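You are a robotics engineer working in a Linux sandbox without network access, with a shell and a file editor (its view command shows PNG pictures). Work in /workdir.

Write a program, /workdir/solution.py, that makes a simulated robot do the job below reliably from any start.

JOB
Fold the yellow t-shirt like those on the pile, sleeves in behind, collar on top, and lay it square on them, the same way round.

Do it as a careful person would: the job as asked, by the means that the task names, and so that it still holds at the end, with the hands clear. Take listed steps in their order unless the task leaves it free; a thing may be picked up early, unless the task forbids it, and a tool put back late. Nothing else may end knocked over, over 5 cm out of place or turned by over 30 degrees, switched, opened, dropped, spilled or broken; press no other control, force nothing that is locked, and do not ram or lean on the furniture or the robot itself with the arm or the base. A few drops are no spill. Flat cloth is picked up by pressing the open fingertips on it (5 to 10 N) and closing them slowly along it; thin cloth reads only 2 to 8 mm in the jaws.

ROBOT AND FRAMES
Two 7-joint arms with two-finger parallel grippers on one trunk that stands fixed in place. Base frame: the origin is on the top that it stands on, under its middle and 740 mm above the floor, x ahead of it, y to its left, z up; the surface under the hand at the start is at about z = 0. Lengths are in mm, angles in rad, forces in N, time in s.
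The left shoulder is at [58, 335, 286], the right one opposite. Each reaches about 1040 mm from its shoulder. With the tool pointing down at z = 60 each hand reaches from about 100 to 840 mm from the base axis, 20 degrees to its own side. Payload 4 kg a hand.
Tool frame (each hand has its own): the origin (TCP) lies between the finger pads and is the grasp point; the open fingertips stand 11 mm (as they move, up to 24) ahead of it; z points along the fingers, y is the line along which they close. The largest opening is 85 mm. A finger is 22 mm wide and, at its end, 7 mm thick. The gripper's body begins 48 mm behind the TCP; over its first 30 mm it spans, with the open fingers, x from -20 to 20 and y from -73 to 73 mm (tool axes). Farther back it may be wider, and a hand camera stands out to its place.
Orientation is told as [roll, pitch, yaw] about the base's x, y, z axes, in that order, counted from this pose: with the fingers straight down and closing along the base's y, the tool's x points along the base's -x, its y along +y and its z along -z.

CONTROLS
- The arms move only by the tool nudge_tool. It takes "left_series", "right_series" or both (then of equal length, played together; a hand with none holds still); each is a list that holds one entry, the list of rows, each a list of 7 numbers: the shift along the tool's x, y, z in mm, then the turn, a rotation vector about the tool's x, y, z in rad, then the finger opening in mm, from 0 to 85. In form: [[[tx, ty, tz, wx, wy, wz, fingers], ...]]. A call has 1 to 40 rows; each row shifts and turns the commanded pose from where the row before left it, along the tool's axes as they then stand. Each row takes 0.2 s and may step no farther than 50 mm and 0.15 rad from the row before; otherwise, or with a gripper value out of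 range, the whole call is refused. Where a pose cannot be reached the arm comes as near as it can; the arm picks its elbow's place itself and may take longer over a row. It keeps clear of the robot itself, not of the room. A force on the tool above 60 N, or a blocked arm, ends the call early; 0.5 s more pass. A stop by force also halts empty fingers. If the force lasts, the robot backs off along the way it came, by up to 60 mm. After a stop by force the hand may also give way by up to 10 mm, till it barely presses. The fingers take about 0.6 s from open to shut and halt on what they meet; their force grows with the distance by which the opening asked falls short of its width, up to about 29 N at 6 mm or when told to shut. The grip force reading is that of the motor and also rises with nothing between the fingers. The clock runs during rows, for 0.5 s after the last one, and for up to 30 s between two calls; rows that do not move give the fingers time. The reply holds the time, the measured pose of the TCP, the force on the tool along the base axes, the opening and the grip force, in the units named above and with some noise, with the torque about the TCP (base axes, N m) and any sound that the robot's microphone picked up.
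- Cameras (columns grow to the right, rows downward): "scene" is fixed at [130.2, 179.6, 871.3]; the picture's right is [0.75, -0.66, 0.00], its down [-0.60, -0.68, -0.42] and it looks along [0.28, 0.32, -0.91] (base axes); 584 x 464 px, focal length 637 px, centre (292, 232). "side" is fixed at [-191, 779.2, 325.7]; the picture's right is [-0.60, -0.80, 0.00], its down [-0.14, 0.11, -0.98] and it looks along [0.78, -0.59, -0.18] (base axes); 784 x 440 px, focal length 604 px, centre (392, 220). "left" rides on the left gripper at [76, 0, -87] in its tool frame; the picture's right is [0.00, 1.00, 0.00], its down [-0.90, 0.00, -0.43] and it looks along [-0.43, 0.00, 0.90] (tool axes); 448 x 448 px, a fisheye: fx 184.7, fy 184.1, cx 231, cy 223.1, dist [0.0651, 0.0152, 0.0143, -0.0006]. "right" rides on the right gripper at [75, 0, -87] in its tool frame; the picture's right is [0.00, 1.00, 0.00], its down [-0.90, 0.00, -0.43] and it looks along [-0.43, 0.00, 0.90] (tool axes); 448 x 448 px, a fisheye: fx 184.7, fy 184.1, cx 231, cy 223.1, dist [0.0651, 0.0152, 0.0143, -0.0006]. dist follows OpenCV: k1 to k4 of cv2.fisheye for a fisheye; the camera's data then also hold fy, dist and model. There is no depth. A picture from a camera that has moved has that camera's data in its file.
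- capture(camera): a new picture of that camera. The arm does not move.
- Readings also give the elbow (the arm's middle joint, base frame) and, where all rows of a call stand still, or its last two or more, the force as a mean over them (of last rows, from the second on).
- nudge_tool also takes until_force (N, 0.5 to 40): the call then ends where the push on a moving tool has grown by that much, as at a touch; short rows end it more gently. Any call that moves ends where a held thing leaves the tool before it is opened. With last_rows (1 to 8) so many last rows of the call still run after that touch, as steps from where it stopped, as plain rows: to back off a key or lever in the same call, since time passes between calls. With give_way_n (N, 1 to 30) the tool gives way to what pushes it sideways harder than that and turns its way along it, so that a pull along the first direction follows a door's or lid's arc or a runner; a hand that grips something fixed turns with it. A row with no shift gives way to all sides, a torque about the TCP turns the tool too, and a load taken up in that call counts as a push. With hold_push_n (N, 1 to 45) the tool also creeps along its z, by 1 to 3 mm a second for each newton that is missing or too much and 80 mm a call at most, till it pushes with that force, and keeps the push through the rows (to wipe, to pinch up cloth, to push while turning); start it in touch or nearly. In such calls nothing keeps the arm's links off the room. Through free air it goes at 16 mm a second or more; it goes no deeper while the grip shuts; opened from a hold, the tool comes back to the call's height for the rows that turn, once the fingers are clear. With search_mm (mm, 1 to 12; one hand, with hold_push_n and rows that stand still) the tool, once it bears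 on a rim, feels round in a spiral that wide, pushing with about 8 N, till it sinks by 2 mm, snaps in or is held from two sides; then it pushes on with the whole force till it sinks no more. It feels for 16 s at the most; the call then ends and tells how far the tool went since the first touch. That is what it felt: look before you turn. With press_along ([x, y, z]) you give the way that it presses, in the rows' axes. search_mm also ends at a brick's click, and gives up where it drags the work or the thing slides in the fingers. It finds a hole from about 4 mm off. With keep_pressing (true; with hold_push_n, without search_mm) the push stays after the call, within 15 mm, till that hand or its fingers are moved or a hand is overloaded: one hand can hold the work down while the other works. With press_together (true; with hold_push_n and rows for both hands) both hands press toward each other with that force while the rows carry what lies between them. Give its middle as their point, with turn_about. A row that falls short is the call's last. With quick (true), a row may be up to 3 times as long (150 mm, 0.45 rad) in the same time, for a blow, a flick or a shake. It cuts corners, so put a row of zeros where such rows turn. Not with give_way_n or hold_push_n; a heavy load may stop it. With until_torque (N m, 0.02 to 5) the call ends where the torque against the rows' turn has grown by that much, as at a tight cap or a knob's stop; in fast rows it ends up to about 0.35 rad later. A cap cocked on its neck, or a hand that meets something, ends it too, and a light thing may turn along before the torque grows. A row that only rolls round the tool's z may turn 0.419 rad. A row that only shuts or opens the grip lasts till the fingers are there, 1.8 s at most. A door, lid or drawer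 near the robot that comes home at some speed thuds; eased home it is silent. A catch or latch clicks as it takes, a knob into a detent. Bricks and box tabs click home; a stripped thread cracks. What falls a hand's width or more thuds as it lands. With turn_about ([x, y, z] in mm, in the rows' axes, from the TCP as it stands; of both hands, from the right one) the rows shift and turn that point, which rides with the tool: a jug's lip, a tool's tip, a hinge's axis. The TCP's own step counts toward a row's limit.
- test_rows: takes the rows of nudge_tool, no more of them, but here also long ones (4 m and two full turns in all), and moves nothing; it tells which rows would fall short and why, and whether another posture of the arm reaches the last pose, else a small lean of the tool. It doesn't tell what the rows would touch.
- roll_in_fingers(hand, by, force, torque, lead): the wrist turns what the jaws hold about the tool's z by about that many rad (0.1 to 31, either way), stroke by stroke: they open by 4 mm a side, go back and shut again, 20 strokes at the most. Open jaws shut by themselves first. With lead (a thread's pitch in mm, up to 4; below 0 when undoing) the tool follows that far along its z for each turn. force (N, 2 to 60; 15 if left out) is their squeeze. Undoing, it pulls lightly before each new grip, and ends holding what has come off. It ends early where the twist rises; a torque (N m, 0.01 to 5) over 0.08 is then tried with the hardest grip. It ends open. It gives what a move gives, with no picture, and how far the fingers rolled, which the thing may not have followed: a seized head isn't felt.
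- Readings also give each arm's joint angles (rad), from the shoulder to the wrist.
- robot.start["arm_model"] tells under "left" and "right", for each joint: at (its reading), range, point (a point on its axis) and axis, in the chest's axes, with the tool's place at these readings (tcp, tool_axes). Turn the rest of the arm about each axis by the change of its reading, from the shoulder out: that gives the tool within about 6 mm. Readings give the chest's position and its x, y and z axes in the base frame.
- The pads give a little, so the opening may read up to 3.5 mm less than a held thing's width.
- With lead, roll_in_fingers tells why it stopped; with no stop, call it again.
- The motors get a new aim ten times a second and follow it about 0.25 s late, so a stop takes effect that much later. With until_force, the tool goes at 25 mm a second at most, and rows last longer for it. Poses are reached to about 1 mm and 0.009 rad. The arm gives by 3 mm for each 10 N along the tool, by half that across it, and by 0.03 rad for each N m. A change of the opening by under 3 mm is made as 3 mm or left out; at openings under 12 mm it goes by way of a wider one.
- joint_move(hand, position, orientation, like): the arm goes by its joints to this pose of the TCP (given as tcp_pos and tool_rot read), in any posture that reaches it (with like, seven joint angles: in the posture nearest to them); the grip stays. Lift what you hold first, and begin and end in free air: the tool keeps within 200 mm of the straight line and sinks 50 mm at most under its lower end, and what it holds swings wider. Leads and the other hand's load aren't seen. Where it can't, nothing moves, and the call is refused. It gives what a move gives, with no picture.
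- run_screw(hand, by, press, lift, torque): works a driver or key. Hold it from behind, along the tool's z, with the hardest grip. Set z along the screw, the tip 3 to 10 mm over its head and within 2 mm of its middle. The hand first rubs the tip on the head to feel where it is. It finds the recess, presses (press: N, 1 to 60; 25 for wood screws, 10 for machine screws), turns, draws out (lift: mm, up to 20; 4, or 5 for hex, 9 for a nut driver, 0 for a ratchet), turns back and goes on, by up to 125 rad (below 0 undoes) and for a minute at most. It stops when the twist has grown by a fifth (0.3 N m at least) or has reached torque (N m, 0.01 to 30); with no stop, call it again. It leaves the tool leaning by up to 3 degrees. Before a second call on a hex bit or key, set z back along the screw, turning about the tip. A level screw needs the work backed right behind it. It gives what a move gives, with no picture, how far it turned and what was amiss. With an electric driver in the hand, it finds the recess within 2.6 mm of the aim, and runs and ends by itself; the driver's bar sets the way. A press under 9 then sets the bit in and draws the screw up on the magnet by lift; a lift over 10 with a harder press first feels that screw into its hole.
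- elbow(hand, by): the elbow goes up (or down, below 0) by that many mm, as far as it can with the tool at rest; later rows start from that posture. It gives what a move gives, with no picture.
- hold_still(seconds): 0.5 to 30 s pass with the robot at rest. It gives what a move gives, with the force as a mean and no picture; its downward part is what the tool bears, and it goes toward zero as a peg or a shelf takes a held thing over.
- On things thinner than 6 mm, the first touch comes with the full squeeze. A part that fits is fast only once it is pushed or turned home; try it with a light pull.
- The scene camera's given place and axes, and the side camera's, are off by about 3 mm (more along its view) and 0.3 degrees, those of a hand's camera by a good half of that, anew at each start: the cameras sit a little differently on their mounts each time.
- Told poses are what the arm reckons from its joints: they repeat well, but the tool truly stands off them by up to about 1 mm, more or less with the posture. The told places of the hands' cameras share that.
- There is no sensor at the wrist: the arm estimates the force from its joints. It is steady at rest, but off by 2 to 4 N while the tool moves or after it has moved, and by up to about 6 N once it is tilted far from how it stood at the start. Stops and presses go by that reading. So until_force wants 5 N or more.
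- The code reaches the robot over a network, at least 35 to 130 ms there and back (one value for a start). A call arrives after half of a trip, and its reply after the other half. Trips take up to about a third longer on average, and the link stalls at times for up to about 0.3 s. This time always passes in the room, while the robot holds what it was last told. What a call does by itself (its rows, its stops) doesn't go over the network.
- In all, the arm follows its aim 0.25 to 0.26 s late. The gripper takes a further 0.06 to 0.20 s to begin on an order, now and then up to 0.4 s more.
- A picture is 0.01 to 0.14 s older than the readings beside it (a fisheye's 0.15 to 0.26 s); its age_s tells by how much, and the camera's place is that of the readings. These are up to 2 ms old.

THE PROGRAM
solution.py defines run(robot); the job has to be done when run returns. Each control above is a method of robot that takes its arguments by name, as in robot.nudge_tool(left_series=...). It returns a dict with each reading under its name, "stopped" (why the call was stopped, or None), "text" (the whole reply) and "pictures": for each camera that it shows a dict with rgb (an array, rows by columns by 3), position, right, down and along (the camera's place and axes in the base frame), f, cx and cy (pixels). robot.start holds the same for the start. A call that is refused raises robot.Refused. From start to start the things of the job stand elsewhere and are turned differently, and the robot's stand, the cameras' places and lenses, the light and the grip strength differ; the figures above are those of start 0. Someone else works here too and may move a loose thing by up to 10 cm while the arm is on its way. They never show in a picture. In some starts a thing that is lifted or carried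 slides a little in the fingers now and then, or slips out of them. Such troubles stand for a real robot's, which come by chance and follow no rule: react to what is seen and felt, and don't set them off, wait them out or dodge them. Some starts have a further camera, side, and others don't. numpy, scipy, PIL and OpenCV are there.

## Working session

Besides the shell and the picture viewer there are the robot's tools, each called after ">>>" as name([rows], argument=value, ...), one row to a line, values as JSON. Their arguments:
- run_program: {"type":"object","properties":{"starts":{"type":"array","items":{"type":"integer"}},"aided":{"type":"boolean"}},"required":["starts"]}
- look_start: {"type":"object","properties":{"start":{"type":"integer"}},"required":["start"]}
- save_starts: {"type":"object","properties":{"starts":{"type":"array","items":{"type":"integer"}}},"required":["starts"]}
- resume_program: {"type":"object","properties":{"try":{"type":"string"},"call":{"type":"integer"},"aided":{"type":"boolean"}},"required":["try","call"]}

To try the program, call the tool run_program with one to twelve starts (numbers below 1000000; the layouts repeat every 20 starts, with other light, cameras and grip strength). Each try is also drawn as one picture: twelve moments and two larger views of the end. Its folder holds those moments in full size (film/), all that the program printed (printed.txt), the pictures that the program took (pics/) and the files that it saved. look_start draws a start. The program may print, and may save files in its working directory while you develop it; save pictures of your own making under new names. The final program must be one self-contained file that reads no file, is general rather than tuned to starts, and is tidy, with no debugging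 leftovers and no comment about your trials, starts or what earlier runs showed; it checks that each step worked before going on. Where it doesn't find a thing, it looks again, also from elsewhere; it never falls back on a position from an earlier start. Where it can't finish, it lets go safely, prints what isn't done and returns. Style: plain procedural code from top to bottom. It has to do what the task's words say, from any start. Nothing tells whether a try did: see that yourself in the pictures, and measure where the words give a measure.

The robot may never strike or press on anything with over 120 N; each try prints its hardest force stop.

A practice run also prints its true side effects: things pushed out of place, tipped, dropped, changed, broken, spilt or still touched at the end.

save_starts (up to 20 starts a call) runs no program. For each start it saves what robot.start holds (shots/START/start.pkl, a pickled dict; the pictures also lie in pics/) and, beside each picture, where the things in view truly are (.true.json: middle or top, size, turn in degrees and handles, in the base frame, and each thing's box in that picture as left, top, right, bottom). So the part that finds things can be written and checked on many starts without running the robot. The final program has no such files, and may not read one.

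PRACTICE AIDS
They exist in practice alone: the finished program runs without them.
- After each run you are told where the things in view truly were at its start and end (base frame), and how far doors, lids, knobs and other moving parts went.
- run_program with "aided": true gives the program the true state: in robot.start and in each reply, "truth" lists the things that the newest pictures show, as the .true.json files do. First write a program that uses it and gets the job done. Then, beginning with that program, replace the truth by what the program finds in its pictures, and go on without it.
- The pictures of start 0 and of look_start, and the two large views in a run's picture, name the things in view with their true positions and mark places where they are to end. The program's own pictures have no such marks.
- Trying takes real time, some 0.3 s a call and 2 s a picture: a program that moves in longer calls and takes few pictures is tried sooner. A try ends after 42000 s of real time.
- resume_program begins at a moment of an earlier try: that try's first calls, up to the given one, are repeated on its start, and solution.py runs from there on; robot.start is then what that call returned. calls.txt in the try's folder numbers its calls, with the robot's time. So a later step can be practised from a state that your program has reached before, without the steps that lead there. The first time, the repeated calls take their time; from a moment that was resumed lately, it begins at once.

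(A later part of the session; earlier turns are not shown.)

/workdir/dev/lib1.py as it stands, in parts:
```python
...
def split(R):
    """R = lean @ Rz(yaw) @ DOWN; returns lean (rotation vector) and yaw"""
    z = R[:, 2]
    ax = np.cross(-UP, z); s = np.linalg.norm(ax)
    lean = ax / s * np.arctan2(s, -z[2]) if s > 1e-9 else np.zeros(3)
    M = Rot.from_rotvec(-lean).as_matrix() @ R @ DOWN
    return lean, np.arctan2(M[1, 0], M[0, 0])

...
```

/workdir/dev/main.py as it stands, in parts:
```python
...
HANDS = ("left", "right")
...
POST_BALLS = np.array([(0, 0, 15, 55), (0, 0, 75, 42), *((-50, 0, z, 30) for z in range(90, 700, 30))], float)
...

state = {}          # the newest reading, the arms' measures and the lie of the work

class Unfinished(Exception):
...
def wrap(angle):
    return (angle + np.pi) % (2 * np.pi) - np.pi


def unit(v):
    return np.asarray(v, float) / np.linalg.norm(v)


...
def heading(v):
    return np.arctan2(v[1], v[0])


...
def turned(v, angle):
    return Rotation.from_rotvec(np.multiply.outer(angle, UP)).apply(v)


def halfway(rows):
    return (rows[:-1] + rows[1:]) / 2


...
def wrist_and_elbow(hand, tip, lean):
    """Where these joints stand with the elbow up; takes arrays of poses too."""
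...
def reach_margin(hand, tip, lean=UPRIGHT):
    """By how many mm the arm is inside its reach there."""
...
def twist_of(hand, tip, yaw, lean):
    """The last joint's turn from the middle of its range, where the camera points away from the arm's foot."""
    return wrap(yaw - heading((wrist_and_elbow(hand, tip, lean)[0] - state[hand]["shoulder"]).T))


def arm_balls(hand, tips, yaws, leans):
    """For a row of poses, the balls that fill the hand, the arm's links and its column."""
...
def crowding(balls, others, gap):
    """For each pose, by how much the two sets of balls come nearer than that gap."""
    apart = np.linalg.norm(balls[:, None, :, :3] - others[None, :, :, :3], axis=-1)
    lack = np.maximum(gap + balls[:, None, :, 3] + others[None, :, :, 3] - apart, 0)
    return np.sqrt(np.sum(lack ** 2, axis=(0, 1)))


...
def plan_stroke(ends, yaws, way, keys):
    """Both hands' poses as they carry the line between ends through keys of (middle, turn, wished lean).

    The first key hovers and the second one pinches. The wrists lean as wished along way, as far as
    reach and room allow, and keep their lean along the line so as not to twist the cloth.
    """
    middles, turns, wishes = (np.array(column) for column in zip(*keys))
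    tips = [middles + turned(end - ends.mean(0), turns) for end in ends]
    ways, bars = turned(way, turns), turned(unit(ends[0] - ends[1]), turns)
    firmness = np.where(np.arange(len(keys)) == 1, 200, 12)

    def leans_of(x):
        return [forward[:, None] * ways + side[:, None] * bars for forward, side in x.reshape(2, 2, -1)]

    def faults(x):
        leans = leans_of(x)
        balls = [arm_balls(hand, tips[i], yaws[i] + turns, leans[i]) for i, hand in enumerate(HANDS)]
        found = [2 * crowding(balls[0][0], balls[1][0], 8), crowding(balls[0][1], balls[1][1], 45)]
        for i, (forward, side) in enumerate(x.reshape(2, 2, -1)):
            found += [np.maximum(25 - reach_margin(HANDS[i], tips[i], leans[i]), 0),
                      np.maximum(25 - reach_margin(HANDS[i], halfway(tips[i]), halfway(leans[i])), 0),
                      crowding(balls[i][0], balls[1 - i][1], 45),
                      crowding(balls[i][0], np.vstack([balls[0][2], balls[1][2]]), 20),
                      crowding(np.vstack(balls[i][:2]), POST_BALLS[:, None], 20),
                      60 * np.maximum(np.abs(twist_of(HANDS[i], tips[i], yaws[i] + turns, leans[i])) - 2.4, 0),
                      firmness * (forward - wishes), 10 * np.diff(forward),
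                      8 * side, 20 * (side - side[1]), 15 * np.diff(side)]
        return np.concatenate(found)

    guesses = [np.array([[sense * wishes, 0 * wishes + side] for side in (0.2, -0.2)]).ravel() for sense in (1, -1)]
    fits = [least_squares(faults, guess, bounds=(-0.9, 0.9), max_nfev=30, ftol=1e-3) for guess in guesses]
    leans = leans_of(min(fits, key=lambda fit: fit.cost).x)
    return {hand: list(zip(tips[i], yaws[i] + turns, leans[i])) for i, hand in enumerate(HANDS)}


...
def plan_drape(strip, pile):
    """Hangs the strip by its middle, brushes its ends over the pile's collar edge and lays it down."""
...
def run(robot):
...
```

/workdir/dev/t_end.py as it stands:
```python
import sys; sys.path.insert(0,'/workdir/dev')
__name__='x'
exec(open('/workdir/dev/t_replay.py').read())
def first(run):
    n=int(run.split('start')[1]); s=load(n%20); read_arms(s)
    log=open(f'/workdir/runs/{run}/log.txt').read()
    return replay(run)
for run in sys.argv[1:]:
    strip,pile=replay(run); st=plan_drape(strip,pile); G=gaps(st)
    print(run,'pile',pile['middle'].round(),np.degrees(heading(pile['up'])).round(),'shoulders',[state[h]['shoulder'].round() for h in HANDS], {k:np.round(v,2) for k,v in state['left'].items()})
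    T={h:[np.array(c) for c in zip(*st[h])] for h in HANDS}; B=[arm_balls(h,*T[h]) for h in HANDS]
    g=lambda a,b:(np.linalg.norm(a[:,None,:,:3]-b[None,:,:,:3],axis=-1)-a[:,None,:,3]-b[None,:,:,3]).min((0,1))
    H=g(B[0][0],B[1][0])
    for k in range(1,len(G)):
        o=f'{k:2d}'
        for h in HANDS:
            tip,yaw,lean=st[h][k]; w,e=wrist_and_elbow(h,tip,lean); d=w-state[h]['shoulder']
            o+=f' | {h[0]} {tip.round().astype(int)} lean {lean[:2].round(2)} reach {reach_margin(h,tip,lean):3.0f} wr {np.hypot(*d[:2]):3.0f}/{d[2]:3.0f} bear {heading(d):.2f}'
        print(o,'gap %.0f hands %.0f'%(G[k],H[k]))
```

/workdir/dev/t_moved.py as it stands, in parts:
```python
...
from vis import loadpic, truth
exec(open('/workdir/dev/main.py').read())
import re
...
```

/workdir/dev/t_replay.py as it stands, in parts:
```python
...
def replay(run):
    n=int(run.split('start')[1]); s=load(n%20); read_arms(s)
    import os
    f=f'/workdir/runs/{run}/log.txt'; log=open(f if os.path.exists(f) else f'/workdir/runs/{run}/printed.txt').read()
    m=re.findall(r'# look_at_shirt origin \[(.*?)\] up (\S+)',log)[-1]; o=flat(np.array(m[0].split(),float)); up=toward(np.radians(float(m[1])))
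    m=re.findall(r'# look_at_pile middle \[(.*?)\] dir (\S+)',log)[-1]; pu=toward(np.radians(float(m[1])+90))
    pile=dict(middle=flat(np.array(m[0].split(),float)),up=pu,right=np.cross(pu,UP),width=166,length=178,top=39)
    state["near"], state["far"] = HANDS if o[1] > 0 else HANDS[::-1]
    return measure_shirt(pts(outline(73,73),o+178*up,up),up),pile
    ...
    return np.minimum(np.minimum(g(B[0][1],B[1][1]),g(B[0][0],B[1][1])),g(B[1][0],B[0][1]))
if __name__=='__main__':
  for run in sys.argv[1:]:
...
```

```bash
cd /workdir; python - <<'E'
s=open('dev/main.py').read()
s=s.replace('''def halfway(rows):
    return (rows[:-1] + rows[1:]) / 2
''','''def with_halfways(rows):
    return np.concatenate([rows, (rows[:-1] + rows[1:]) / 2])
''')
a=s.index("    def faults(x):"); b=s.index("    guesses = [np.array([[sense")
s=s[:a]+'''    def faults(x):
        poses = [[with_halfways(rows) for rows in hand] for hand in zip(tips, yaws, leans_of(x))]
        balls = [arm_balls(hand, *poses[i]) for i, hand in enumerate(HANDS)]
        found = [2 * crowding(balls[0][0], balls[1][0], 10), crowding(balls[0][1], balls[1][1], 45)]
        for i, (forward, side) in enumerate(x.reshape(2, 2, -1)):
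            found += [np.maximum(20 - reach_margin(HANDS[i], poses[i][0], poses[i][2]), 0),
                      crowding(balls[i][0], balls[1 - i][1], 45),
                      crowding(balls[i][0], np.vstack([balls[0][2], balls[1][2]]), 20),
                      crowding(np.vstack(balls[i][:2]), POST_BALLS[:, None], 20),
                      60 * np.maximum(np.abs(twist_of(HANDS[i], *poses[i])) - 2.4, 0),
                      firmness * (forward - wishes), WF * np.diff(forward - wishes),
                      8 * side, WC * (side - side[1]), WS * np.diff(side)]
        return np.concatenate(found)

'''+s[b:]
s=s.replace('''    ways, bars = turned(way, turns), turned(unit(ends[0] - ends[1]), turns)
''','''    yaws = [yaw + turns for yaw in yaws]
    ways, bars = turned(way, turns), turned(unit(ends[0] - ends[1]), turns)
''')
s=s.replace("list(zip(tips[i], yaws[i] + turns, leans[i]))","list(zip(tips[i], yaws[i], leans[i]))")
s=s.replace("state = {} ","WF, WC, WS = 50, 20, 80\nstate = {} ")
open('dev/main.py','w').write(s)
t=open('dev/t_end.py').read()
t=t.replace("H=g(B","HH=g(B").replace("H[k]))","HH[k]))").replace("for run in sys.argv[1:]:","import os\nexec(os.environ.get('P',''))\nfor run in sys.argv[1:]:")
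t=t.replace("for k in range(1,len(G)):","for k in [1,4,*range(9,len(G))]:").replace(",'shoulders',[state[h]['shoulder'].round() for h in HANDS], {k:np.round(v,2) for k,v in state['left'].items()}","")
t=t.replace("lean {lean[:2].round(2)}","fw {lean@-pile['up']:.2f} sd {lean@pile['right']:.2f}")
open('dev/t_end.py','w').write(t)
E
time python dev/t_end.py 020_start171 020_start174;  P="WF,WC,WS=100,20,150" python dev/t_end.py 020_start171
```

```text
020_start171 pile [202.  94.   0.] -141.0
 1 | l [ 392 -241    0] fw -0.07 sd 0.17 reach 125 wr 608/ 42 bear -1.09 | r [ 462 -280    0] fw 0.18 sd -0.46 reach 178 wr 539/  8 bear -0.05 gap 90 hands 10
 4 | l [ 392 -241  206] fw -0.10 sd 0.18 reach  78 wr 608/247 bear -1.11 | r [ 462 -280  206] fw 0.20 sd -0.43 reach  87 wr 538/218 bear -0.03 gap 46 hands 10
 9 | l [139  94 206] fw -0.01 sd 0.19 reach  71 wr 193/248 bear -1.39 | r [189  32 206] fw 0.04 sd -0.48 reach 165 wr 346/216 bear 0.81 gap 174 hands 10
10 | l [ 83  48 206] fw 0.01 sd 0.18 reach  98 wr 233/249 bear -1.63 | r [134 -14 206] fw 0.04 sd -0.49 reach 103 wr 272/215 bear 0.84 gap 175 hands 10
11 | l [ 83  48 154] fw 0.04 sd 0.17 reach  59 wr 229/197 bear -1.58 | r [134 -14 154] fw 0.02 sd -0.51 reach  69 wr 267/161 bear 0.82 gap 175 hands 10
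12 | l [123  81 154] fw 0.08 sd 0.15 reach  37 wr 199/197 bear -1.31 | r [174  19 154] fw 0.00 sd -0.52 reach 107 wr 313/159 bear 0.79 gap 176 hands 10
13 | l [162 113 142] fw 0.13 sd 0.12 reach  23 wr 192/184 bear -0.97 | r [213  51 142] fw -0.02 sd -0.53 reach 140 wr 355/144 bear 0.77 gap 174 hands 10
14 | l [180 127 124] fw 0.28 sd 0.08 reach  21 wr 212/158 bear -0.62 | r [230  66 124] fw 0.07 sd -0.53 reach 180 wr 405/126 bear 0.76 gap 169 hands 10
15 | l [199 143  87] fw 0.40 sd 0.07 reach  20 wr 240/108 bear -0.37 | r [250  81  87] fw 0.16 sd -0.52 reach 220 wr 460/ 86 bear 0.76 gap 166 hands 10
16 | l [211 153  66] fw 0.49 sd 0.10 reach  26 wr 259/ 73 bear -0.20 | r [262  92  66] fw 0.26 sd -0.52 reach 196 wr 508/ 59 bear 0.76 gap 167 hands 10
17 | l [216 157  56] fw 0.54 sd 0.11 reach  31 wr 268/ 55 bear -0.14 | r [267  95  56] fw 0.32 sd -0.51 reach 183 wr 530/ 45 bear 0.76 gap 168 hands 10
18 | l [225 164 139] fw 0.38 sd 0.12 reach  49 wr 244/161 bear -0.24 | r [275 102 139] fw 0.17 sd -0.51 reach 185 wr 497/140 bear 0.76 gap 169 hands 10
020_start174 pile [111. 147.   0.] -127.0
 1 | l [ 391 -248    0] fw 0.00 sd -0.02 reach  63 wr 671/ 48 bear -1.05 | r [ 459 -289    0] fw 0.07 sd -0.69 reach 126 wr 586/-29 bear -0.11 gap 67 hands 10
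 4 | l [ 391 -248  207] fw 0.05 sd 0.01 reach  31 wr 657/254 bear -1.03 | r [ 459 -289  207] fw 0.06 sd -0.67 reach  51 wr 581/182 bear -0.11 gap 45 hands 10
 9 | l [ 50 132 207] fw 0.15 sd -0.01 reach  54 wr 161/250 bear -1.43 | r [114  84 207] fw 0.02 sd -0.67 reach 171 wr 372/183 bear 0.92 gap 179 hands 11
10 | l [  7  74 207] fw 0.19 sd -0.01 reach  81 wr 208/248 bear -1.63 | r [ 71  26 207] fw 0.04 sd -0.68 reach 110 wr 303/181 bear 0.92 gap 179 hands 12
11 | l [  7  74 155] fw 0.17 sd -0.01 reach  48 wr 214/197 bear -1.64 | r [ 71  26 155] fw 0.05 sd -0.69 reach  88 wr 307/126 bear 0.91 gap 180 hands 12
12 | l [ 38 116 155] fw 0.01 sd -0.02 reach  53 wr 216/202 bear -1.63 | r [102  68 155] fw 0.06 sd -0.70 reach 141 wr 363/124 bear 0.90 gap 178 hands 10
13 | l [ 68 156 142] fw -0.13 sd -0.06 reach  46 wr 222/186 bear -1.58 | r [132 108 142] fw 0.07 sd -0.68 reach 189 wr 417/113 bear 0.91 gap 174 hands 12
14 | l [ 81 174 124] fw -0.19 sd -0.10 reach  36 wr 226/164 bear -1.52 | r [145 126 124] fw 0.19 sd -0.67 reach 188 wr 474/ 93 bear 0.92 gap 162 hands 19
15 | l [ 96 194  87] fw -0.26 sd -0.15 reach  20 wr 234/120 bear -1.46 | r [160 146  87] fw 0.30 sd -0.67 reach 165 wr 534/ 49 bear 0.93 gap 153 hands 11
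16 | l [106 207  66] fw -0.32 sd -0.19 reach  19 wr 246/ 91 bear -1.43 | r [170 159  66] fw 0.42 sd -0.67 reach 136 wr 583/ 15 bear 0.94 gap 143 hands 10
17 | l [109 212  56] fw -0.33 sd -0.22 reach  19 wr 250/ 78 bear -1.40 | r [174 164  56] fw 0.47 sd -0.67 reach 122 wr 604/ -1 bear 0.94 gap 134 hands 10
18 | l [116 221 139] fw -0.45 sd -0.20 reach  58 wr 263/148 bear -1.49 | r [180 173 139] fw 0.32 sd -0.66 reach 131 wr 573/100 bear 0.93 gap 145 hands 10
020_start171 pile [202.  94.   0.] -141.0
 1 | l [ 392 -241    0] fw -0.04 sd 0.12 reach 111 wr 623/ 45 bear -1.08 | r [ 462 -280    0] fw 0.20 sd -0.51 reach 163 wr 554/ -1 bear -0.07 gap 87 hands 10
 4 | l [ 392 -241  206] fw -0.02 sd 0.13 reach  68 wr 617/251 bear -1.07 | r [ 462 -280  206] fw 0.19 sd -0.51 reach  76 wr 552/206 bear -0.07 gap 58 hands 10
 9 | l [139  94 206] fw 0.08 sd 0.12 reach  79 wr 203/251 bear -1.20 | r [189  32 206] fw -0.03 sd -0.54 reach 139 wr 322/206 bear 0.77 gap 176 hands 10
10 | l [ 83  48 206] fw 0.09 sd 0.11 reach 100 wr 234/251 bear -1.47 | r [134 -14 206] fw -0.03 sd -0.54 reach  80 wr 249/206 bear 0.79 gap 175 hands 10
11 | l [ 83  48 154] fw 0.10 sd 0.11 reach  64 wr 234/199 bear -1.45 | r [134 -14 154] fw -0.04 sd -0.54 reach  48 wr 247/154 bear 0.79 gap 174 hands 10
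12 | l [123  81 154] fw 0.12 sd 0.10 reach  47 wr 212/199 bear -1.22 | r [174  19 154] fw -0.04 sd -0.55 reach  91 wr 297/154 bear 0.77 gap 173 hands 10
13 | l [162 113 142] fw 0.13 sd 0.09 reach  33 wr 205/185 bear -0.96 | r [213  51 142] fw -0.05 sd -0.55 reach 129 wr 345/141 bear 0.76 gap 172 hands 10
14 | l [180 127 124] fw 0.25 sd 0.07 reach  24 wr 213/161 bear -0.67 | r [230  66 124] fw 0.04 sd -0.55 reach 173 wr 397/123 bear 0.75 gap 170 hands 10
15 | l [199 143  87] fw 0.36 sd 0.06 reach  19 wr 237/113 bear -0.42 | r [250  81  87] fw 0.14 sd -0.55 reach 217 wr 452/ 83 bear 0.74 gap 169 hands 10
16 | l [211 153  66] fw 0.46 sd 0.07 reach  28 wr 259/ 79 bear -0.26 | r [262  92  66] fw 0.24 sd -0.55 reach 201 wr 499/ 56 bear 0.74 gap 169 hands 10
17 | l [216 157  56] fw 0.51 sd 0.07 reach  35 wr 271/ 61 bear -0.19 | r [267  95  56] fw 0.29 sd -0.55 reach 190 wr 520/ 42 bear 0.74 gap 169 hands 10
18 | l [225 164 139] fw 0.35 sd 0.08 reach  56 wr 250/165 bear -0.30 | r [275 102 139] fw 0.14 sd -0.55 reach 193 wr 485/136 bear 0.74 gap 170 hands 11
real	0m33.798s
user	0m37.539s
sys	0m0.142s
```

```bash
cd /workdir; python - <<'E'
import re,glob
for d in sorted(glob.glob('runs/01[1-5]_*')+glob.glob('runs/020*'),key=lambda d:int(d.split('start')[1])%20):
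    try: L=open(d+'/log.txt').read().split('\n')
    except: continue
    pin=[l for l in L if re.match(r'\[[\d.]+\] (take_hold|pinch)<.*lay_on_pile',l)]
    end=[l for l in L if re.match(r'\[[\d.]+\] move<follow<lay_on_pile',l)]
    if pin and end:
        f=lambda l:re.findall(r' l(\d\.\d\d) ',l)
        a,b=f(pin[-1]),f(end[-1])
        if max(map(float,a+b))>0.48: print(int(d.split('start')[1])%20,d[5:],a,re.findall(r' w(\S+) ',pin[-1]),b)
E
```

```text
0 013_start100 ['0.43', '0.23'] ['7.6', '7.6'] ['0.59', '0.18']
0 014_start120 ['0.46', '0.25'] ['7.6', '7.6'] ['0.61', '0.20']
0 013_start80 ['0.39', '0.15'] ['6.7', '6.3'] ['0.58', '0.10']
0 015_start140 ['0.41', '0.25'] ['7.0', '8.2'] ['0.60', '0.26']
0 013_start60 ['0.38', '0.17'] ['5.9', '6.7'] ['0.55', '0.15']
0 012_start40 ['0.34', '0.10'] ['4.3', '7.0'] ['0.54', '0.11']
0 020_start180 ['0.37', '0.23'] ['8.6', '7.2'] ['0.53', '0.20']
0 020_start160 ['0.41', '0.26'] ['7.3', '6.9'] ['0.57', '0.21']
3 015_start143 ['0.33', '0.32'] ['7.7', '7.1'] ['0.37', '0.49']
3 014_start123 ['0.32', '0.33'] ['6.5', '7.6'] ['0.39', '0.49']
6 015_start146 ['0.34', '0.33'] ['7.5', '7.2'] ['0.37', '0.50']
6 014_start126 ['0.33', '0.33'] ['8.4', '8.4'] ['0.36', '0.49']
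6 020_start166 ['0.34', '0.32'] ['8.4', '9.9'] ['0.36', '0.50']
7 014_start127 ['0.42', '0.25'] ['7.3', '7.3'] ['0.54', '0.12']
9 014_start129 ['0.45', '0.26'] ['5.2', '6.8'] ['0.61', '0.13']
9 012_start49 ['0.34', '0.12'] ['5.6', '7.2'] ['0.54', '0.04']
9 020_start169 ['0.39', '0.26'] ['7.2', '6.8'] ['0.54', '0.14']
10 012_start50 ['0.33', '0.01'] ['4.8', '8.0'] ['0.51', '0.13']
10 014_start130 ['0.47', '0.23'] ['7.6', '5.6'] ['0.64', '0.12']
10 020_start170 ['0.46', '0.19'] ['8.3', '7.5'] ['0.59', '0.09']
11 020_start171 ['0.29', '0.35'] ['7.6', '8.8'] ['0.50', '0.38']
13 013_start113 ['0.33', '0.37'] ['6.9', '6.0'] ['0.26', '0.57']
13 013_start73 ['0.26', '0.28'] ['5.9', '7.3'] ['0.35', '0.49']
13 020_start173 ['0.26', '0.33'] ['7.8', '8.1'] ['0.35', '0.55']
14 014_start134 ['0.23', '0.56'] ['6.8', '6.0'] ['0.48', '0.57']
14 015_start154 ['0.28', '0.36'] ['7.7', '7.7'] ['0.66', '0.33']
14 020_start174 ['0.29', '0.35'] ['6.8', '6.8'] ['0.63', '0.33']
16 015_start156 ['0.29', '0.34'] ['6.8', '6.8'] ['0.51', '0.24']
16 014_start136 ['0.30', '0.33'] ['8.5', '8.1'] ['0.52', '0.23']
19 015_start159 ['0.40', '0.40'] ['3.9', '5.9'] ['0.53', '0.32']
```

```bash
cd /workdir; diff dev/old/main_020.py dev/main.py; cat dev/t_end.py
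```

```text
35c35
< GATHER = 64.0       # so much of the strip's length is drawn up between the fingers
---
> GATHER = 78.0       # so much of the strip's length is drawn up between the fingers
38a39
> WF, WC, WS = 50, 20, 80
71a73,76
> def with_halfways(rows):
>     return np.concatenate([rows, (rows[:-1] + rows[1:]) / 2])
> 
> 
532a538
>     yaws = [yaw + turns for yaw in yaws]
540,542c546,548
<         leans = leans_of(x)
<         balls = [arm_balls(hand, tips[i], yaws[i] + turns, leans[i]) for i, hand in enumerate(HANDS)]
<         found = [2 * crowding(balls[0][0], balls[1][0], 8), crowding(balls[0][1], balls[1][1], 45)]
---
>         poses = [[with_halfways(rows) for rows in hand] for hand in zip(tips, yaws, leans_of(x))]
>         balls = [arm_balls(hand, *poses[i]) for i, hand in enumerate(HANDS)]
>         found = [2 * crowding(balls[0][0], balls[1][0], 10), crowding(balls[0][1], balls[1][1], 45)]
544c550
<             found += [np.maximum(15 - reach_margin(HANDS[i], tips[i], leans[i]), 0),
---
>             found += [np.maximum(20 - reach_margin(HANDS[i], poses[i][0], poses[i][2]), 0),
548,550c554,556
<                       60 * np.maximum(np.abs(twist_of(HANDS[i], tips[i], yaws[i] + turns, leans[i])) - 2.4, 0),
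<                       firmness * (forward - wishes), 10 * np.diff(forward),
<                       8 * side, 20 * (side - side[1]), 15 * np.diff(side)]
---
>                       60 * np.maximum(np.abs(twist_of(HANDS[i], *poses[i])) - 2.4, 0),
>                       firmness * (forward - wishes), WF * np.diff(forward - wishes),
>                       8 * side, WC * (side - side[1]), WS * np.diff(side)]
556c562
<     return {hand: list(zip(tips[i], yaws[i] + turns, leans[i])) for i, hand in enumerate(HANDS)}
---
>     return {hand: list(zip(tips[i], yaws[i], leans[i])) for i, hand in enumerate(HANDS)}
import sys; sys.path.insert(0,'/workdir/dev')
__name__='x'
exec(open('/workdir/dev/t_replay.py').read())
def first(run):
    n=int(run.split('start')[1]); s=load(n%20); read_arms(s)
    log=open(f'/workdir/runs/{run}/log.txt').read()
    return replay(run)
import os
exec(os.environ.get('P',''))
for run in sys.argv[1:]:
    strip,pile=replay(run); st=plan_drape(strip,pile); G=gaps(st)
    print(run,'pile',pile['middle'].round(),np.degrees(heading(pile['up'])).round())
    T={h:[np.array(c) for c in zip(*st[h])] for h in HANDS}; B=[arm_balls(h,*T[h]) for h in HANDS]
    g=lambda a,b:(np.linalg.norm(a[:,None,:,:3]-b[None,:,:,:3],axis=-1)-a[:,None,:,3]-b[None,:,:,3]).min((0,1))
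    HH=g(B[0][0],B[1][0])
    for k in [1,4,*range(9,len(G))]:
        o=f'{k:2d}'
        for h in HANDS:
            tip,yaw,lean=st[h][k]; w,e=wrist_and_elbow(h,tip,lean); d=w-state[h]['shoulder']
            o+=f' | {h[0]} {tip.round().astype(int)} fw {lean@-pile['up']:.2f} sd {lean@pile['right']:.2f} reach {reach_margin(h,tip,lean):3.0f} wr {np.hypot(*d[:2]):3.0f}/{d[2]:3.0f} bear {heading(d):.2f}'
        print(o,'gap %.0f hands %.0f'%(G[k],HH[k]))
```

```bash
cd /workdir; python - <<'E'
s=open('dev/main.py').read()
s=s.replace("""8 * side, WC * (side - side[1]), WS * np.diff(side)]""","""8 * side, WC * (side - side[1]), WS * np.diff(side), 200 * np.maximum(np.abs(side[1:2]) - 0.42, 0)]""")
open('dev/main.py','w').write(s)
E
cat > dev/t_all.py <<'E'
import sys,os,time; sys.path.insert(0,'/workdir/dev')
os.environ['OMP_NUM_THREADS']=os.environ['OPENBLAS_NUM_THREADS']='1'
__name__='x'
exec(open('/workdir/dev/t_replay.py').read())
__name__='__main__'
exec(os.environ.get('P',''))
import glob
def halves(r): return np.concatenate([r,(r[:-1]+r[1:])/2])
def one(run):
    strip,pile=replay(run); t=time.process_time(); st=plan_drape(strip,pile); t=time.process_time()-t
    T={h:[halves(np.array(c)) for c in zip(*st[h])] for h in HANDS}; B=[arm_balls(h,*T[h]) for h in HANDS]
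    g=lambda a,b:(np.linalg.norm(a[:,None,:,:3]-b[None,:,:,:3],axis=-1)-a[:,None,:,3]-b[None,:,:,3]).min()
    o=f"{int(run.split('start')[1])%20:2d} {t:4.1f}s hands {g(B[0][0],B[1][0]):3.0f} arms {min(g(B[0][1],B[1][1]),g(B[0][0],B[1][1]),g(B[1][0],B[0][1])):3.0f}"
    for h in (state['near'],state['far']):
        i=HANDS.index(h); L=np.array([p[2] for p in st[h]]); w=wrist_and_elbow(h,np.array([p[0] for p in st[h]]),L)[0]-state[h]['shoulder']
        o+=f" | pinch {np.linalg.norm(L[1]):.2f} hang fw {L[11]@-pile['up']:5.2f} sd {abs(L[11]@pile['right']):.2f} end fw {L[17]@-pile['up']:5.2f} sd {abs(L[17]@pile['right']):.2f} reach {reach_margin(h,T[h][0],T[h][2]).min():3.0f} post {g(np.vstack(B[i][:2]),POST_BALLS[:,None]):3.0f} dl {np.linalg.norm(np.diff(L,axis=0),axis=1).max():.2f} db {np.abs(wrap(np.diff(heading(w.T)))).max():.2f}"
    return o
runs={}
for d in sorted(glob.glob('/workdir/runs/01[2-5]_*')+glob.glob('/workdir/runs/02[0-9]_*')):
    n=int(d.split('start')[1])
    if n not in (148,159,146,145) and os.path.exists(d+'/log.txt'): runs[n%20]=os.path.basename(d)
from multiprocessing import Pool
with Pool(4) as P:
    for o in P.map(one,[runs[k] for k in sorted(runs) if not sys.argv[1:] or str(k) in sys.argv[1:]]): print(o)
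E
nproc; time python dev/t_all.py
```

```text
2
 0  7.1s hands  10 arms  44 | pinch 0.43 hang fw -0.15 sd 0.43 end fw -0.22 sd 0.54 reach  19 post 238 dl 0.12 db 0.12 | pinch 0.25 hang fw -0.09 sd 0.24 end fw -0.05 sd 0.20 reach 100 post  20 dl 0.16 db 0.16
 1  9.2s hands  10 arms  69 | pinch 0.30 hang fw -0.24 sd 0.27 end fw -0.40 sd 0.20 reach  19 post 169 dl 0.11 db 0.15 | pinch 0.36 hang fw -0.04 sd 0.33 end fw  0.02 sd 0.26 reach 114 post  19 dl 0.13 db 0.25
 2  6.8s hands  10 arms  50 | pinch 0.23 hang fw -0.23 sd 0.21 end fw -0.36 sd 0.10 reach  19 post 158 dl 0.11 db 0.16 | pinch 0.42 hang fw -0.03 sd 0.38 end fw  0.04 sd 0.31 reach  96 post  19 dl 0.13 db 0.26
 3  7.7s hands  10 arms  45 | pinch 0.33 hang fw  0.06 sd 0.32 end fw  0.42 sd 0.31 reach  23 post 209 dl 0.15 db 0.15 | pinch 0.34 hang fw -0.06 sd 0.33 end fw  0.27 sd 0.33 reach  95 post  57 dl 0.15 db 0.22
 4  8.4s hands  10 arms  73 | pinch 0.40 hang fw -0.01 sd 0.41 end fw  0.40 sd 0.41 reach  25 post 204 dl 0.15 db 0.17 | pinch 0.27 hang fw  0.11 sd 0.25 end fw  0.26 sd 0.25 reach  20 post  19 dl 0.15 db 0.13
 5  9.3s hands  10 arms  44 | pinch 0.34 hang fw  0.03 sd 0.33 end fw  0.39 sd 0.34 reach  20 post 235 dl 0.15 db 0.16 | pinch 0.33 hang fw -0.03 sd 0.33 end fw  0.20 sd 0.33 reach 101 post  21 dl 0.14 db 0.10
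 6  8.4s hands  10 arms  62 | pinch 0.32 hang fw -0.01 sd 0.32 end fw  0.30 sd 0.32 reach  20 post 147 dl 0.15 db 0.26 | pinch 0.35 hang fw -0.01 sd 0.35 end fw  0.35 sd 0.35 reach  38 post  68 dl 0.15 db 0.30
 7  8.2s hands  10 arms  51 | pinch 0.43 hang fw -0.19 sd 0.42 end fw -0.25 sd 0.45 reach  19 post 161 dl 0.12 db 0.17 | pinch 0.25 hang fw -0.05 sd 0.22 end fw  0.04 sd 0.10 reach  87 post  19 dl 0.13 db 0.22
 9  4.9s hands  10 arms  84 | pinch 0.42 hang fw -0.16 sd 0.41 end fw -0.35 sd 0.46 reach  19 post 184 dl 0.10 db 0.14 | pinch 0.25 hang fw -0.06 sd 0.24 end fw  0.02 sd 0.14 reach 116 post  19 dl 0.13 db 0.21
10 10.3s hands  10 arms  55 | pinch 0.43 hang fw -0.19 sd 0.45 end fw -0.30 sd 0.53 reach  19 post 169 dl 0.12 db 0.18 | pinch 0.24 hang fw -0.10 sd 0.22 end fw -0.07 sd 0.07 reach  91 post  19 dl 0.12 db 0.18
11 13.0s hands   9 arms  61 | pinch 0.43 hang fw -0.04 sd 0.46 end fw  0.26 sd 0.44 reach  56 post 115 dl 0.14 db 0.24 | pinch 0.24 hang fw  0.10 sd 0.19 end fw  0.54 sd 0.12 reach  18 post  54 dl 0.16 db 0.33
12  9.1s hands  10 arms  45 | pinch 0.41 hang fw -0.00 sd 0.41 end fw  0.32 sd 0.44 reach  20 post 207 dl 0.15 db 0.26 | pinch 0.26 hang fw -0.04 sd 0.26 end fw  0.22 sd 0.23 reach  36 post  20 dl 0.14 db 0.17
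13  9.1s hands  10 arms  70 | pinch 0.40 hang fw -0.06 sd 0.39 end fw  0.26 sd 0.39 reach  74 post 170 dl 0.15 db 0.21 | pinch 0.27 hang fw  0.07 sd 0.26 end fw  0.46 sd 0.24 reach  20 post  88 dl 0.16 db 0.28
14 10.7s hands   9 arms  75 | pinch 0.43 hang fw  0.03 sd 0.44 end fw  0.37 sd 0.40 reach 101 post  71 dl 0.15 db 0.28 | pinch 0.24 hang fw  0.14 sd 0.25 end fw -0.51 sd 0.01 reach  18 post  17 dl 0.19 db 0.46
15  8.6s hands  10 arms  56 | pinch 0.35 hang fw -0.04 sd 0.35 end fw  0.27 sd 0.36 reach  20 post 164 dl 0.15 db 0.23 | pinch 0.32 hang fw  0.02 sd 0.31 end fw  0.39 sd 0.31 reach  20 post  28 dl 0.15 db 0.25
16  9.1s hands  10 arms  59 | pinch 0.31 hang fw -0.25 sd 0.28 end fw -0.43 sd 0.20 reach  19 post 158 dl 0.11 db 0.16 | pinch 0.35 hang fw -0.05 sd 0.32 end fw -0.01 sd 0.24 reach 106 post  20 dl 0.13 db 0.26
17  9.8s hands   9 arms  67 | pinch 0.22 hang fw -0.18 sd 0.17 end fw -0.17 sd 0.00 reach  19 post 123 dl 0.12 db 0.17 | pinch 0.43 hang fw  0.02 sd 0.41 end fw  0.25 sd 0.41 reach  36 post  20 dl 0.14 db 0.23
18 11.8s hands  10 arms  63 | pinch 0.33 hang fw  0.06 sd 0.32 end fw  0.42 sd 0.31 reach 114 post 236 dl 0.15 db 0.14 | pinch 0.33 hang fw -0.08 sd 0.32 end fw  0.22 sd 0.30 reach  20 post  31 dl 0.15 db 0.12
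19  7.4s hands  10 arms  45 | pinch 0.40 hang fw -0.19 sd 0.38 end fw -0.28 sd 0.40 reach  19 post 228 dl 0.12 db 0.08 | pinch 0.27 hang fw -0.01 sd 0.25 end fw  0.21 sd 0.20 reach  85 post  19 dl 0.14 db 0.20
real	1m30.609s
user	2m49.354s
sys	0m0.203s
```

```bash
cd /workdir; python dev/t_end.py 020_start174 015_start154 020_start171 | cut -c1-200; python dev/t_plan5.py
```

```text
020_start174 pile [111. 147.   0.] -127.0
 1 | l [ 391 -248    0] fw -0.03 sd 0.24 reach 137 wr 597/ 38 bear -1.12 | r [ 459 -289    0] fw 0.05 sd -0.42 reach 197 wr 519/ 18 bear -0.06 gap 96 hands 9
 4 | l [ 391 -248  207] fw 0.01 sd 0.25 reach  98 wr 589/244 bear -1.10 | r [ 459 -289  207] fw 0.05 sd -0.42 reach 101 wr 518/225 bear -0.05 gap 75 hands 10
 9 | l [ 50 132 207] fw 0.13 sd 0.25 reach  29 wr 125/241 bear -1.97 | r [114  84 207] fw 0.02 sd -0.42 reach 195 wr 376/225 bear 1.11 gap 171 hands 11
10 | l [  7  74 207] fw 0.17 sd 0.25 reach  59 wr 184/239 bear -2.05 | r [ 71  26 207] fw 0.02 sd -0.43 reach 137 wr 307/224 bear 1.15 gap 172 hands 13
11 | l [  7  74 155] fw 0.14 sd 0.25 reach  27 wr 193/189 bear -2.06 | r [ 71  26 155] fw 0.03 sd -0.44 reach 109 wr 309/171 bear 1.14 gap 173 hands 13
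12 | l [ 38 116 155] fw -0.05 sd 0.22 reach  38 wr 204/194 bear -2.03 | r [102  68 155] fw 0.04 sd -0.44 reach 156 wr 362/170 bear 1.10 gap 172 hands 10
13 | l [ 68 156 142] fw -0.22 sd 0.17 reach  35 wr 215/176 bear -1.96 | r [132 108 142] fw 0.03 sd -0.43 reach 197 wr 410/159 bear 1.09 gap 164 hands 13
14 | l [ 81 174 124] fw -0.31 sd 0.12 reach  29 wr 225/154 bear -1.89 | r [145 126 124] fw 0.13 sd -0.41 reach 214 wr 463/141 bear 1.08 gap 162 hands 26
15 | l [ 96 194  87] fw -0.42 sd 0.06 reach  20 wr 241/105 bear -1.83 | r [160 146  87] fw 0.22 sd -0.41 reach 194 wr 519/100 bear 1.07 gap 157 hands 24
16 | l [106 207  66] fw -0.49 sd 0.01 reach  19 wr 252/ 74 bear -1.78 | r [170 159  66] fw 0.32 sd -0.40 reach 165 wr 566/ 71 bear 1.07 gap 159 hands 24
17 | l [109 212  56] fw -0.51 sd -0.01 reach  18 wr 254/ 62 bear -1.75 | r [174 164  56] fw 0.37 sd -0.40 reach 146 wr 587/ 56 bear 1.06 gap 153 hands 24
18 | l [116 221 139] fw -0.57 sd 0.00 reach  47 wr 258/135 bear -1.77 | r [180 173 139] fw 0.22 sd -0.39 reach 160 wr 551/154 bear 1.07 gap 138 hands 20
015_start154 pile [112. 142.   0.] -126.0
 1 | l [ 403 -246    0] fw -0.02 sd 0.24 reach 132 wr 602/ 38 bear -1.10 | r [ 472 -287    0] fw 0.04 sd -0.43 reach 190 wr 533/ 17 bear -0.05 gap 99 hands 9
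 4 | l [ 403 -246  207] fw 0.02 sd 0.25 reach  94 wr 593/244 bear -1.07 | r [ 472 -287  207] fw 0.04 sd -0.43 reach  96 wr 532/224 bear -0.05 gap 79 hands 10
 9 | l [ 51 126 207] fw 0.18 sd 0.22 reach  24 wr 117/241 bear -1.86 | r [115  79 207] fw 0.02 sd -0.43 reach 193 wr 374/223 bear 1.09 gap 171 hands 12
10 | l [  8  68 207] fw 0.23 sd 0.22 reach  49 wr 171/237 bear -1.96 | r [ 72  21 207] fw 0.03 sd -0.44 reach 134 wr 306/222 bear 1.12 gap 173 hands 15
11 | l [  8  68 155] fw 0.19 sd 0.22 reach  19 wr 183/188 bear -1.97 | r [ 72  21 155] fw 0.04 sd -0.46 reach 107 wr 308/168 bear 1.10 gap 174 hands 14
12 | l [ 39 110 155] fw -0.01 sd 0.20 reach  34 wr 197/195 bear -1.97 | r [103  63 155] fw 0.06 sd -0.47 reach 156 wr 363/166 bear 1.07 gap 173 hands 10
13 | l [ 69 150 142] fw -0.19 sd 0.16 reach  34 wr 211/179 bear -1.91 | r [133 103 142] fw 0.06 sd -0.45 reach 199 wr 414/155 bear 1.06 gap 166 hands 13
14 | l [ 82 169 124] fw -0.27 sd 0.10 reach  29 wr 222/158 bear -1.83 | r [147 121 124] fw 0.15 sd -0.44 reach 207 wr 467/137 bear 1.06 gap 164 hands 25
15 | l [ 97 189  87] fw -0.38 sd 0.04 reach  20 wr 238/111 bear -1.76 | r [161 142  87] fw 0.24 sd -0.42 reach 189 wr 522/ 96 bear 1.05 gap 162 hands 21
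16 | l [107 202  66] fw -0.45 sd -0.02 reach  19 wr 250/ 81 bear -1.71 | r [171 154  66] fw 0.34 sd -0.42 reach 163 wr 567/ 67 bear 1.05 gap 154 hands 20
17 | l [110 207  56] fw -0.46 sd -0.04 reach  18 wr 253/ 68 bear -1.68 | r [174 159  56] fw 0.39 sd -0.41 reach 145 wr 588/ 52 bear 1.05 gap 145 hands 20
18 | l [117 216 139] fw -0.56 sd -0.03 reach  54 wr 264/136 bear -1.72 | r [181 168 139] fw 0.23 sd -0.41 reach 156 wr 552/150 bear 1.06 gap 144 hands 18
020_start171 pile [202.  94.   0.] -141.0
 1 | l [ 392 -241    0] fw -0.09 sd 0.22 reach 141 wr 593/ 38 bear -1.11 | r [ 462 -280    0] fw 0.15 sd -0.40 reach 195 wr 523/ 17 bear -0.04 gap 97 hands 10
 4 | l [ 392 -241  206] fw -0.09 sd 0.23 reach  94 wr 593/245 bear -1.11 | r [ 462 -280  206] fw 0.16 sd -0.40 reach  97 wr 525/224 bear -0.03 gap 61 hands 10
 9 | l [139  94 206] fw 0.04 sd 0.22 reach  59 wr 175/246 bear -1.33 | r [189  32 206] fw -0.01 sd -0.45 reach 155 wr 331/221 bear 0.85 gap 172 hands 10
10 | l [ 83  48 206] fw 0.07 sd 0.21 reach  83 wr 214/246 bear -1.59 | r [134 -14 206] fw -0.03 sd -0.45 reach  94 wr 255/220 bear 0.89 gap 173 hands 10
11 | l [ 83  48 154] fw 0.10 sd 0.19 reach  44 wr 212/195 bear -1.54 | r [134 -14 154] fw -0.04 sd -0.46 reach  56 wr 248/168 bear 0.89 gap 171 hands 10
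12 | l [123  81 154] fw 0.13 sd 0.16 reach  29 wr 190/195 bear -1.23 | r [174  19 154] fw -0.06 sd -0.46 reach  94 wr 293/167 bear 0.86 gap 167 hands 10
13 | l [162 113 142] fw 0.17 sd 0.13 reach  21 wr 191/182 bear -0.90 | r [213  51 142] fw -0.08 sd -0.46 reach 128 wr 337/154 bear 0.84 gap 163 hands 10
14 | l [180 127 124] fw 0.30 sd 0.08 reach  22 wr 214/156 bear -0.59 | r [230  66 124] fw 0.01 sd -0.45 reach 170 wr 389/138 bear 0.82 gap 158 hands 10
15 | l [199 143  87] fw 0.41 sd 0.08 reach  20 wr 241/106 bear -0.35 | r [250  81  87] fw 0.11 sd -0.45 reach 215 wr 447/100 bear 0.81 gap 156 hands 10
16 | l [211 153  66] fw 0.50 sd 0.11 reach  25 wr 258/ 71 bear -0.19 | r [262  92  66] fw 0.21 sd -0.44 reach 212 wr 494/ 74 bear 0.80 gap 157 hands 10
17 | l [216 157  56] fw 0.54 sd 0.12 reach  29 wr 267/ 54 bear -0.13 | r [267  95  56] fw 0.26 sd -0.44 reach 200 wr 516/ 61 bear 0.80 gap 159 hands 10
18 | l [225 164 139] fw 0.38 sd 0.13 reach  46 wr 241/160 bear -0.23 | r [275 102 139] fw 0.12 sd -0.44 reach 201 wr 482/153 bear 0.80 gap 159 hands 9
 0 A spot 431,86 turn -25 pilegap 106 room 30 | t1 gap 152 reach 20/19 | t2 gap 240 reach 66/19 | dist 378 gaps 45 64 45 reach 19/77 lean 0.62/0.28 shift -62,51
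 1 A spot 423,90 turn -25 pilegap 103 room 23 | t1 gap 114 reach 19/19 | t2 gap 237 reach 54/19 | dist 373 gaps 75 116 126 reach 19/91 lean 0.51/0.42 shift -11,147
 2 A spot 433,86 turn -10 pilegap 108 room 26 | t1 gap 199 reach 19/19 | t2 gap 240 reach 66/19 | dist 378 gaps 53 97 132 reach 19/98 lean 0.48/0.42 shift -17,130
 3 B spot 438,68 turn  15 pilegap 30 room 10 | t1 gap 201 reach 19/19 | t2 gap 243 reach 62/19 | dist 369 gaps 45 87 154 reach 20/88 lean 0.51/0.45 shift -57,0
 4 B spot 427,86 turn  20 pilegap 130 room 24 | t1 gap 161 reach 19/19 | t2 gap 238 reach 60/19 | dist 376 gaps 64 87 108 reach 20/20 lean 0.57/0.35
 5 A spot 414,122 turn -15 pilegap 67 room 29 | t1 gap 141 reach 19/19 | t2 gap 230 reach 58/19 | dist 391 gaps 99 105 45 reach 20/94 lean 0.49/0.38 shift -34,45
 6 B spot 433,83 turn  15 pilegap 88 room 28 | t1 gap 178 reach 19/19 | t2 gap 240 reach 67/19 | dist 379 gaps 53 106 164 reach 20/39 lean 0.43/0.49
 7 A spot 430,91 turn -25 pilegap 151 room 30 | t1 gap 123 reach 19/19 | t2 gap 239 reach 63/19 | dist 380 gaps 46 75 101 reach 19/76 lean 0.58/0.25 shift -40,175
 8 A spot 431,90 turn -10 pilegap 82 room 29 | t1 gap 188 reach 19/19 | t2 gap 239 reach 62/19 | dist 379 gaps 57 58 44 reach 19/90 lean 0.52/0.32 shift -40,40
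 9 A spot 415,111 turn -25 pilegap 117 room 23 | t1 gap 76 reach 19/19 | t2 gap 231 reach 51/19 | dist 382 gaps 73 97 81 reach 19/98 lean 0.61/0.25 shift -51,175
10 A spot 431,92 turn   0 pilegap 173 room 26 | t1 gap 182 reach 19/20 | t2 gap 239 reach 67/19 | dist 382 gaps 45 69 87 reach 19/75 lean 0.66/0.27 shift -28,74
11 B spot 433,84 turn  10 pilegap 208 room 30 | t1 gap 192 reach 19/20 | t2 gap 240 reach 69/19 | dist 380 gaps 45 93 166 reach 69/20 lean 0.61/0.55 shift 96,17
12 A spot 424,90 turn  -5 pilegap 107 room 31 | t1 gap 173 reach 19/20 | t2 gap 237 reach 55/19 | dist 374 gaps 58 67 45 reach 20/88 lean 0.54/0.33 shift -23,113
13 B spot 425,90 turn  20 pilegap 147 room 24 | t1 gap 148 reach 19/19 | t2 gap 238 reach 63/19 | dist 379 gaps 64 112 163 reach 70/20 lean 0.47/0.52 shift 23,-11
14 B spot 424,97 turn  25 pilegap 316 room 24 | t1 gap 110 reach 19/19 | t2 gap 236 reach 60/19 | dist 382 gaps 82 130 131 reach 111/18 lean 0.48/0.70 shift 215,23
15 B spot 436,84 turn  15 pilegap 115 room 22 | t1 gap 183 reach 19/19 | t2 gap 241 reach 68/19 | dist 380 gaps 57 98 166 reach 20/20 lean 0.46/0.51
16 A spot 448,71 turn -25 pilegap 130 room 29 | t1 gap 216 reach 19/19 | t2 gap 246 reach 84/19 | dist 380 gaps 45 82 120 reach 19/91 lean 0.56/0.37 shift -6,164
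17 A spot 422,93 turn -10 pilegap 98 room 29 | t1 gap 175 reach 19/19 | t2 gap 237 reach 58/19 | dist 376 gaps 65 121 129 reach 19/32 lean 0.28/0.49 shift -23,79
18 B spot 430,86 turn  20 pilegap 82 room 29 | t1 gap 166 reach 19/19 | t2 gap 239 reach 68/19 | dist 380 gaps 45 52 82 reach 112/20 lean 0.52/0.38 shift -57,-23
19 A spot 449,68 turn -25 pilegap 61 room 28 | t1 gap 214 reach 19/19 | t2 gap 246 reach 84/19 | dist 379 gaps 45 75 76 reach 19/77 lean 0.54/0.31 shift -40,96
```

```bash
cd /workdir; cat dev/final.py; for r in 015_start148 015_start159 015_start152; do echo $r; grep '^#' runs/$r/log.txt | grep -E 'look_at_shirt|PAR|slip|misfit' | cut -c1-170; ls runs/$r/pics | tail -8 | tr '\n' ' '; done
```

```text
import sys, glob, json, os, re, cv2, numpy as np
sys.path.insert(0,'/workdir/dev')
from vis import loadpic, truth, ortho
import base as b
# usage: final.py out run... : last overhead picture of each run in the true pile's frame
def pile_of(n):
    T=truth(n%20); p=T.get('folded blue t-shirt')
    if p is None: return np.array([111,145,0.]), np.radians(143+90), None
    return b.flat(p['centre']), np.radians(p['yaw']+90), T.get('folded green t-shirt')
ims=[]
for run in sys.argv[2:]:
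    n=int(run.split('start')[1]); c,a,g=pile_of(n); up=b.toward(a); r=np.cross(up,b.UP)
    best=None
    for f in sorted(glob.glob(f'/workdir/runs/{run}/pics/*_[lr]*.png'))[-4:]:
        p=loadpic(f); d=np.linalg.norm(b.flat(p['position'])-c)
        if p['position'][2]>250 and (best is None or d<=best[0]+5): best=(d,p)
    p=best[1]; K=0.55; N=480
    rgb=ortho(p,c,r,-up,N,N,K,z=50); m=b.largest_patch(b.yellow_cells(cv2.GaussianBlur(rgb.astype(np.float32),(0,0),1.2)))
    im=np.clip(rgb[:,:,::-1]*(200/max(np.percentile(rgb[...,0][m],70),1) if m.any() else 1),0,255).astype(np.uint8).copy()
    px=lambda x,y:(int(N/2+x/K),int(N/2-y/K))
    cv2.rectangle(im,px(-81.5,89),px(81.5,-89),(255,0,0),1)
    txt=''
    if m.any():
        yy,xx=np.nonzero(m); x=(xx-N/2)*K; y=(N/2-yy)*K
        rect=cv2.minAreaRect(np.c_[x,y].astype(np.float32)); ang=(rect[2]+45)%90-45
        txt='L%+.0f R%+.0f T%+.0f B%+.0f  %.0fx%.0f f%.2f a%.0f'%(-x.min()-81.5,x.max()-81.5,y.max()-89,-y.min()-89,np.ptp(x),np.ptp(y),m.sum()*K*K/np.ptp(x)/np.ptp(y),ang)
    print(run,txt)
    cv2.putText(im,run,(5,18),0,0.6,(0,0,255),2); cv2.putText(im,txt,(5,472),0,0.6,(0,0,255),2); ims.append(im)
while len(ims)%4 and len(ims)>4: ims.append(ims[0]*0)
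cv2.imwrite('/workdir/pics/'+sys.argv[1],np.vstack([np.hstack(ims[i:i+4]) for i in range(0,len(ims),4)]))
015_start148
# PAR slip5
# look_at_shirt origin [371. 553.] up -51.6 len 348 L [130. 131. 151.] R [132. 133. 151.] max 211 211
# look_at_shirt origin [385. 488.] up -51.2 len 348 L [134. 134. 156.] R [127. 128. 145.] max 212 206
# slip made
# look_at_shirt origin [349. 464.] up -48.0 len 353 L [158. 148. 183.] R [55. 54. 61.] max 219 136
# look_at_shirt origin [372. 419.] up -64.5 len 339 L [111. 118. 119.] R [91. 97. 80.] max 176 100
# look_at_shirt origin [353. 401.] up -63.3 len 340 L [105. 114. 114.] R [78. 86. 76.] max 171 86
# look_at_shirt origin [419. 434.] up -72.2 len 350 L [34. 49. 70.] R [105. 130.  96.] max 75 141
# look_at_shirt origin [413. 430.] up -74.3 len 350 L [54. 59. 72.] R [75. 80. 75.] max 86 90
# misfit [15. -0.  3.  4.]
185_scene.json 185_scene.png 186_scene.json 186_scene.png 187_left.json 187_left.png 188_right.json 188_right.png 015_start159
# PAR slip2
# look_at_shirt origin [302. 573.] up -43.4 len 348 L [131. 132. 150.] R [132. 132. 149.] max 211 210
# look_at_shirt origin [334. 480.] up -43.4 len 348 L [132. 132. 151.] R [130. 130. 150.] max 211 209
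# look_at_shirt origin [330. 411.] up -63.4 len 348 L [124. 127. 148.] R [63. 65. 61.] max 208 65
# slip made
# look_at_shirt origin [311. 369.] up -72.0 len 333 L [ 91. 100. 174.] R [ -1.  -4. -32.] max 178 3
# look_at_shirt origin [384. 390.] up -78.7 len 334 L [37. 25. 63.] R [ 77. 103.  79.] max 66 110
# look_at_shirt origin [330. 375.] up -74.9 len 340 L [76. 87. 88.] R [22. 34. 55.] max 90 56
# misfit [ 2. 16. 10. 14.]
170_scene.json 170_scene.png 171_scene.json 171_scene.png 172_left.json 172_left.png 173_right.json 173_right.png 015_start152
# PAR slip1
# look_at_shirt origin [308. 585.] up -55.4 len 353 L [131. 133. 151.] R [135. 135. 153.] max 213 215
# look_at_shirt origin [405. 458.] up -55.2 len 353 L [132. 131. 150.] R [133. 132. 150.] max 212 212
# slip made
# look_at_shirt origin [329. 402.] up -25.4 len 312 L [ 88.  73. 103.] R [102.  84. 102.] max 106 114
047_side.json 047_side.png 049_side.json 049_side.png 056_left.json 056_left.png 059_left.json 059_left.png 
```

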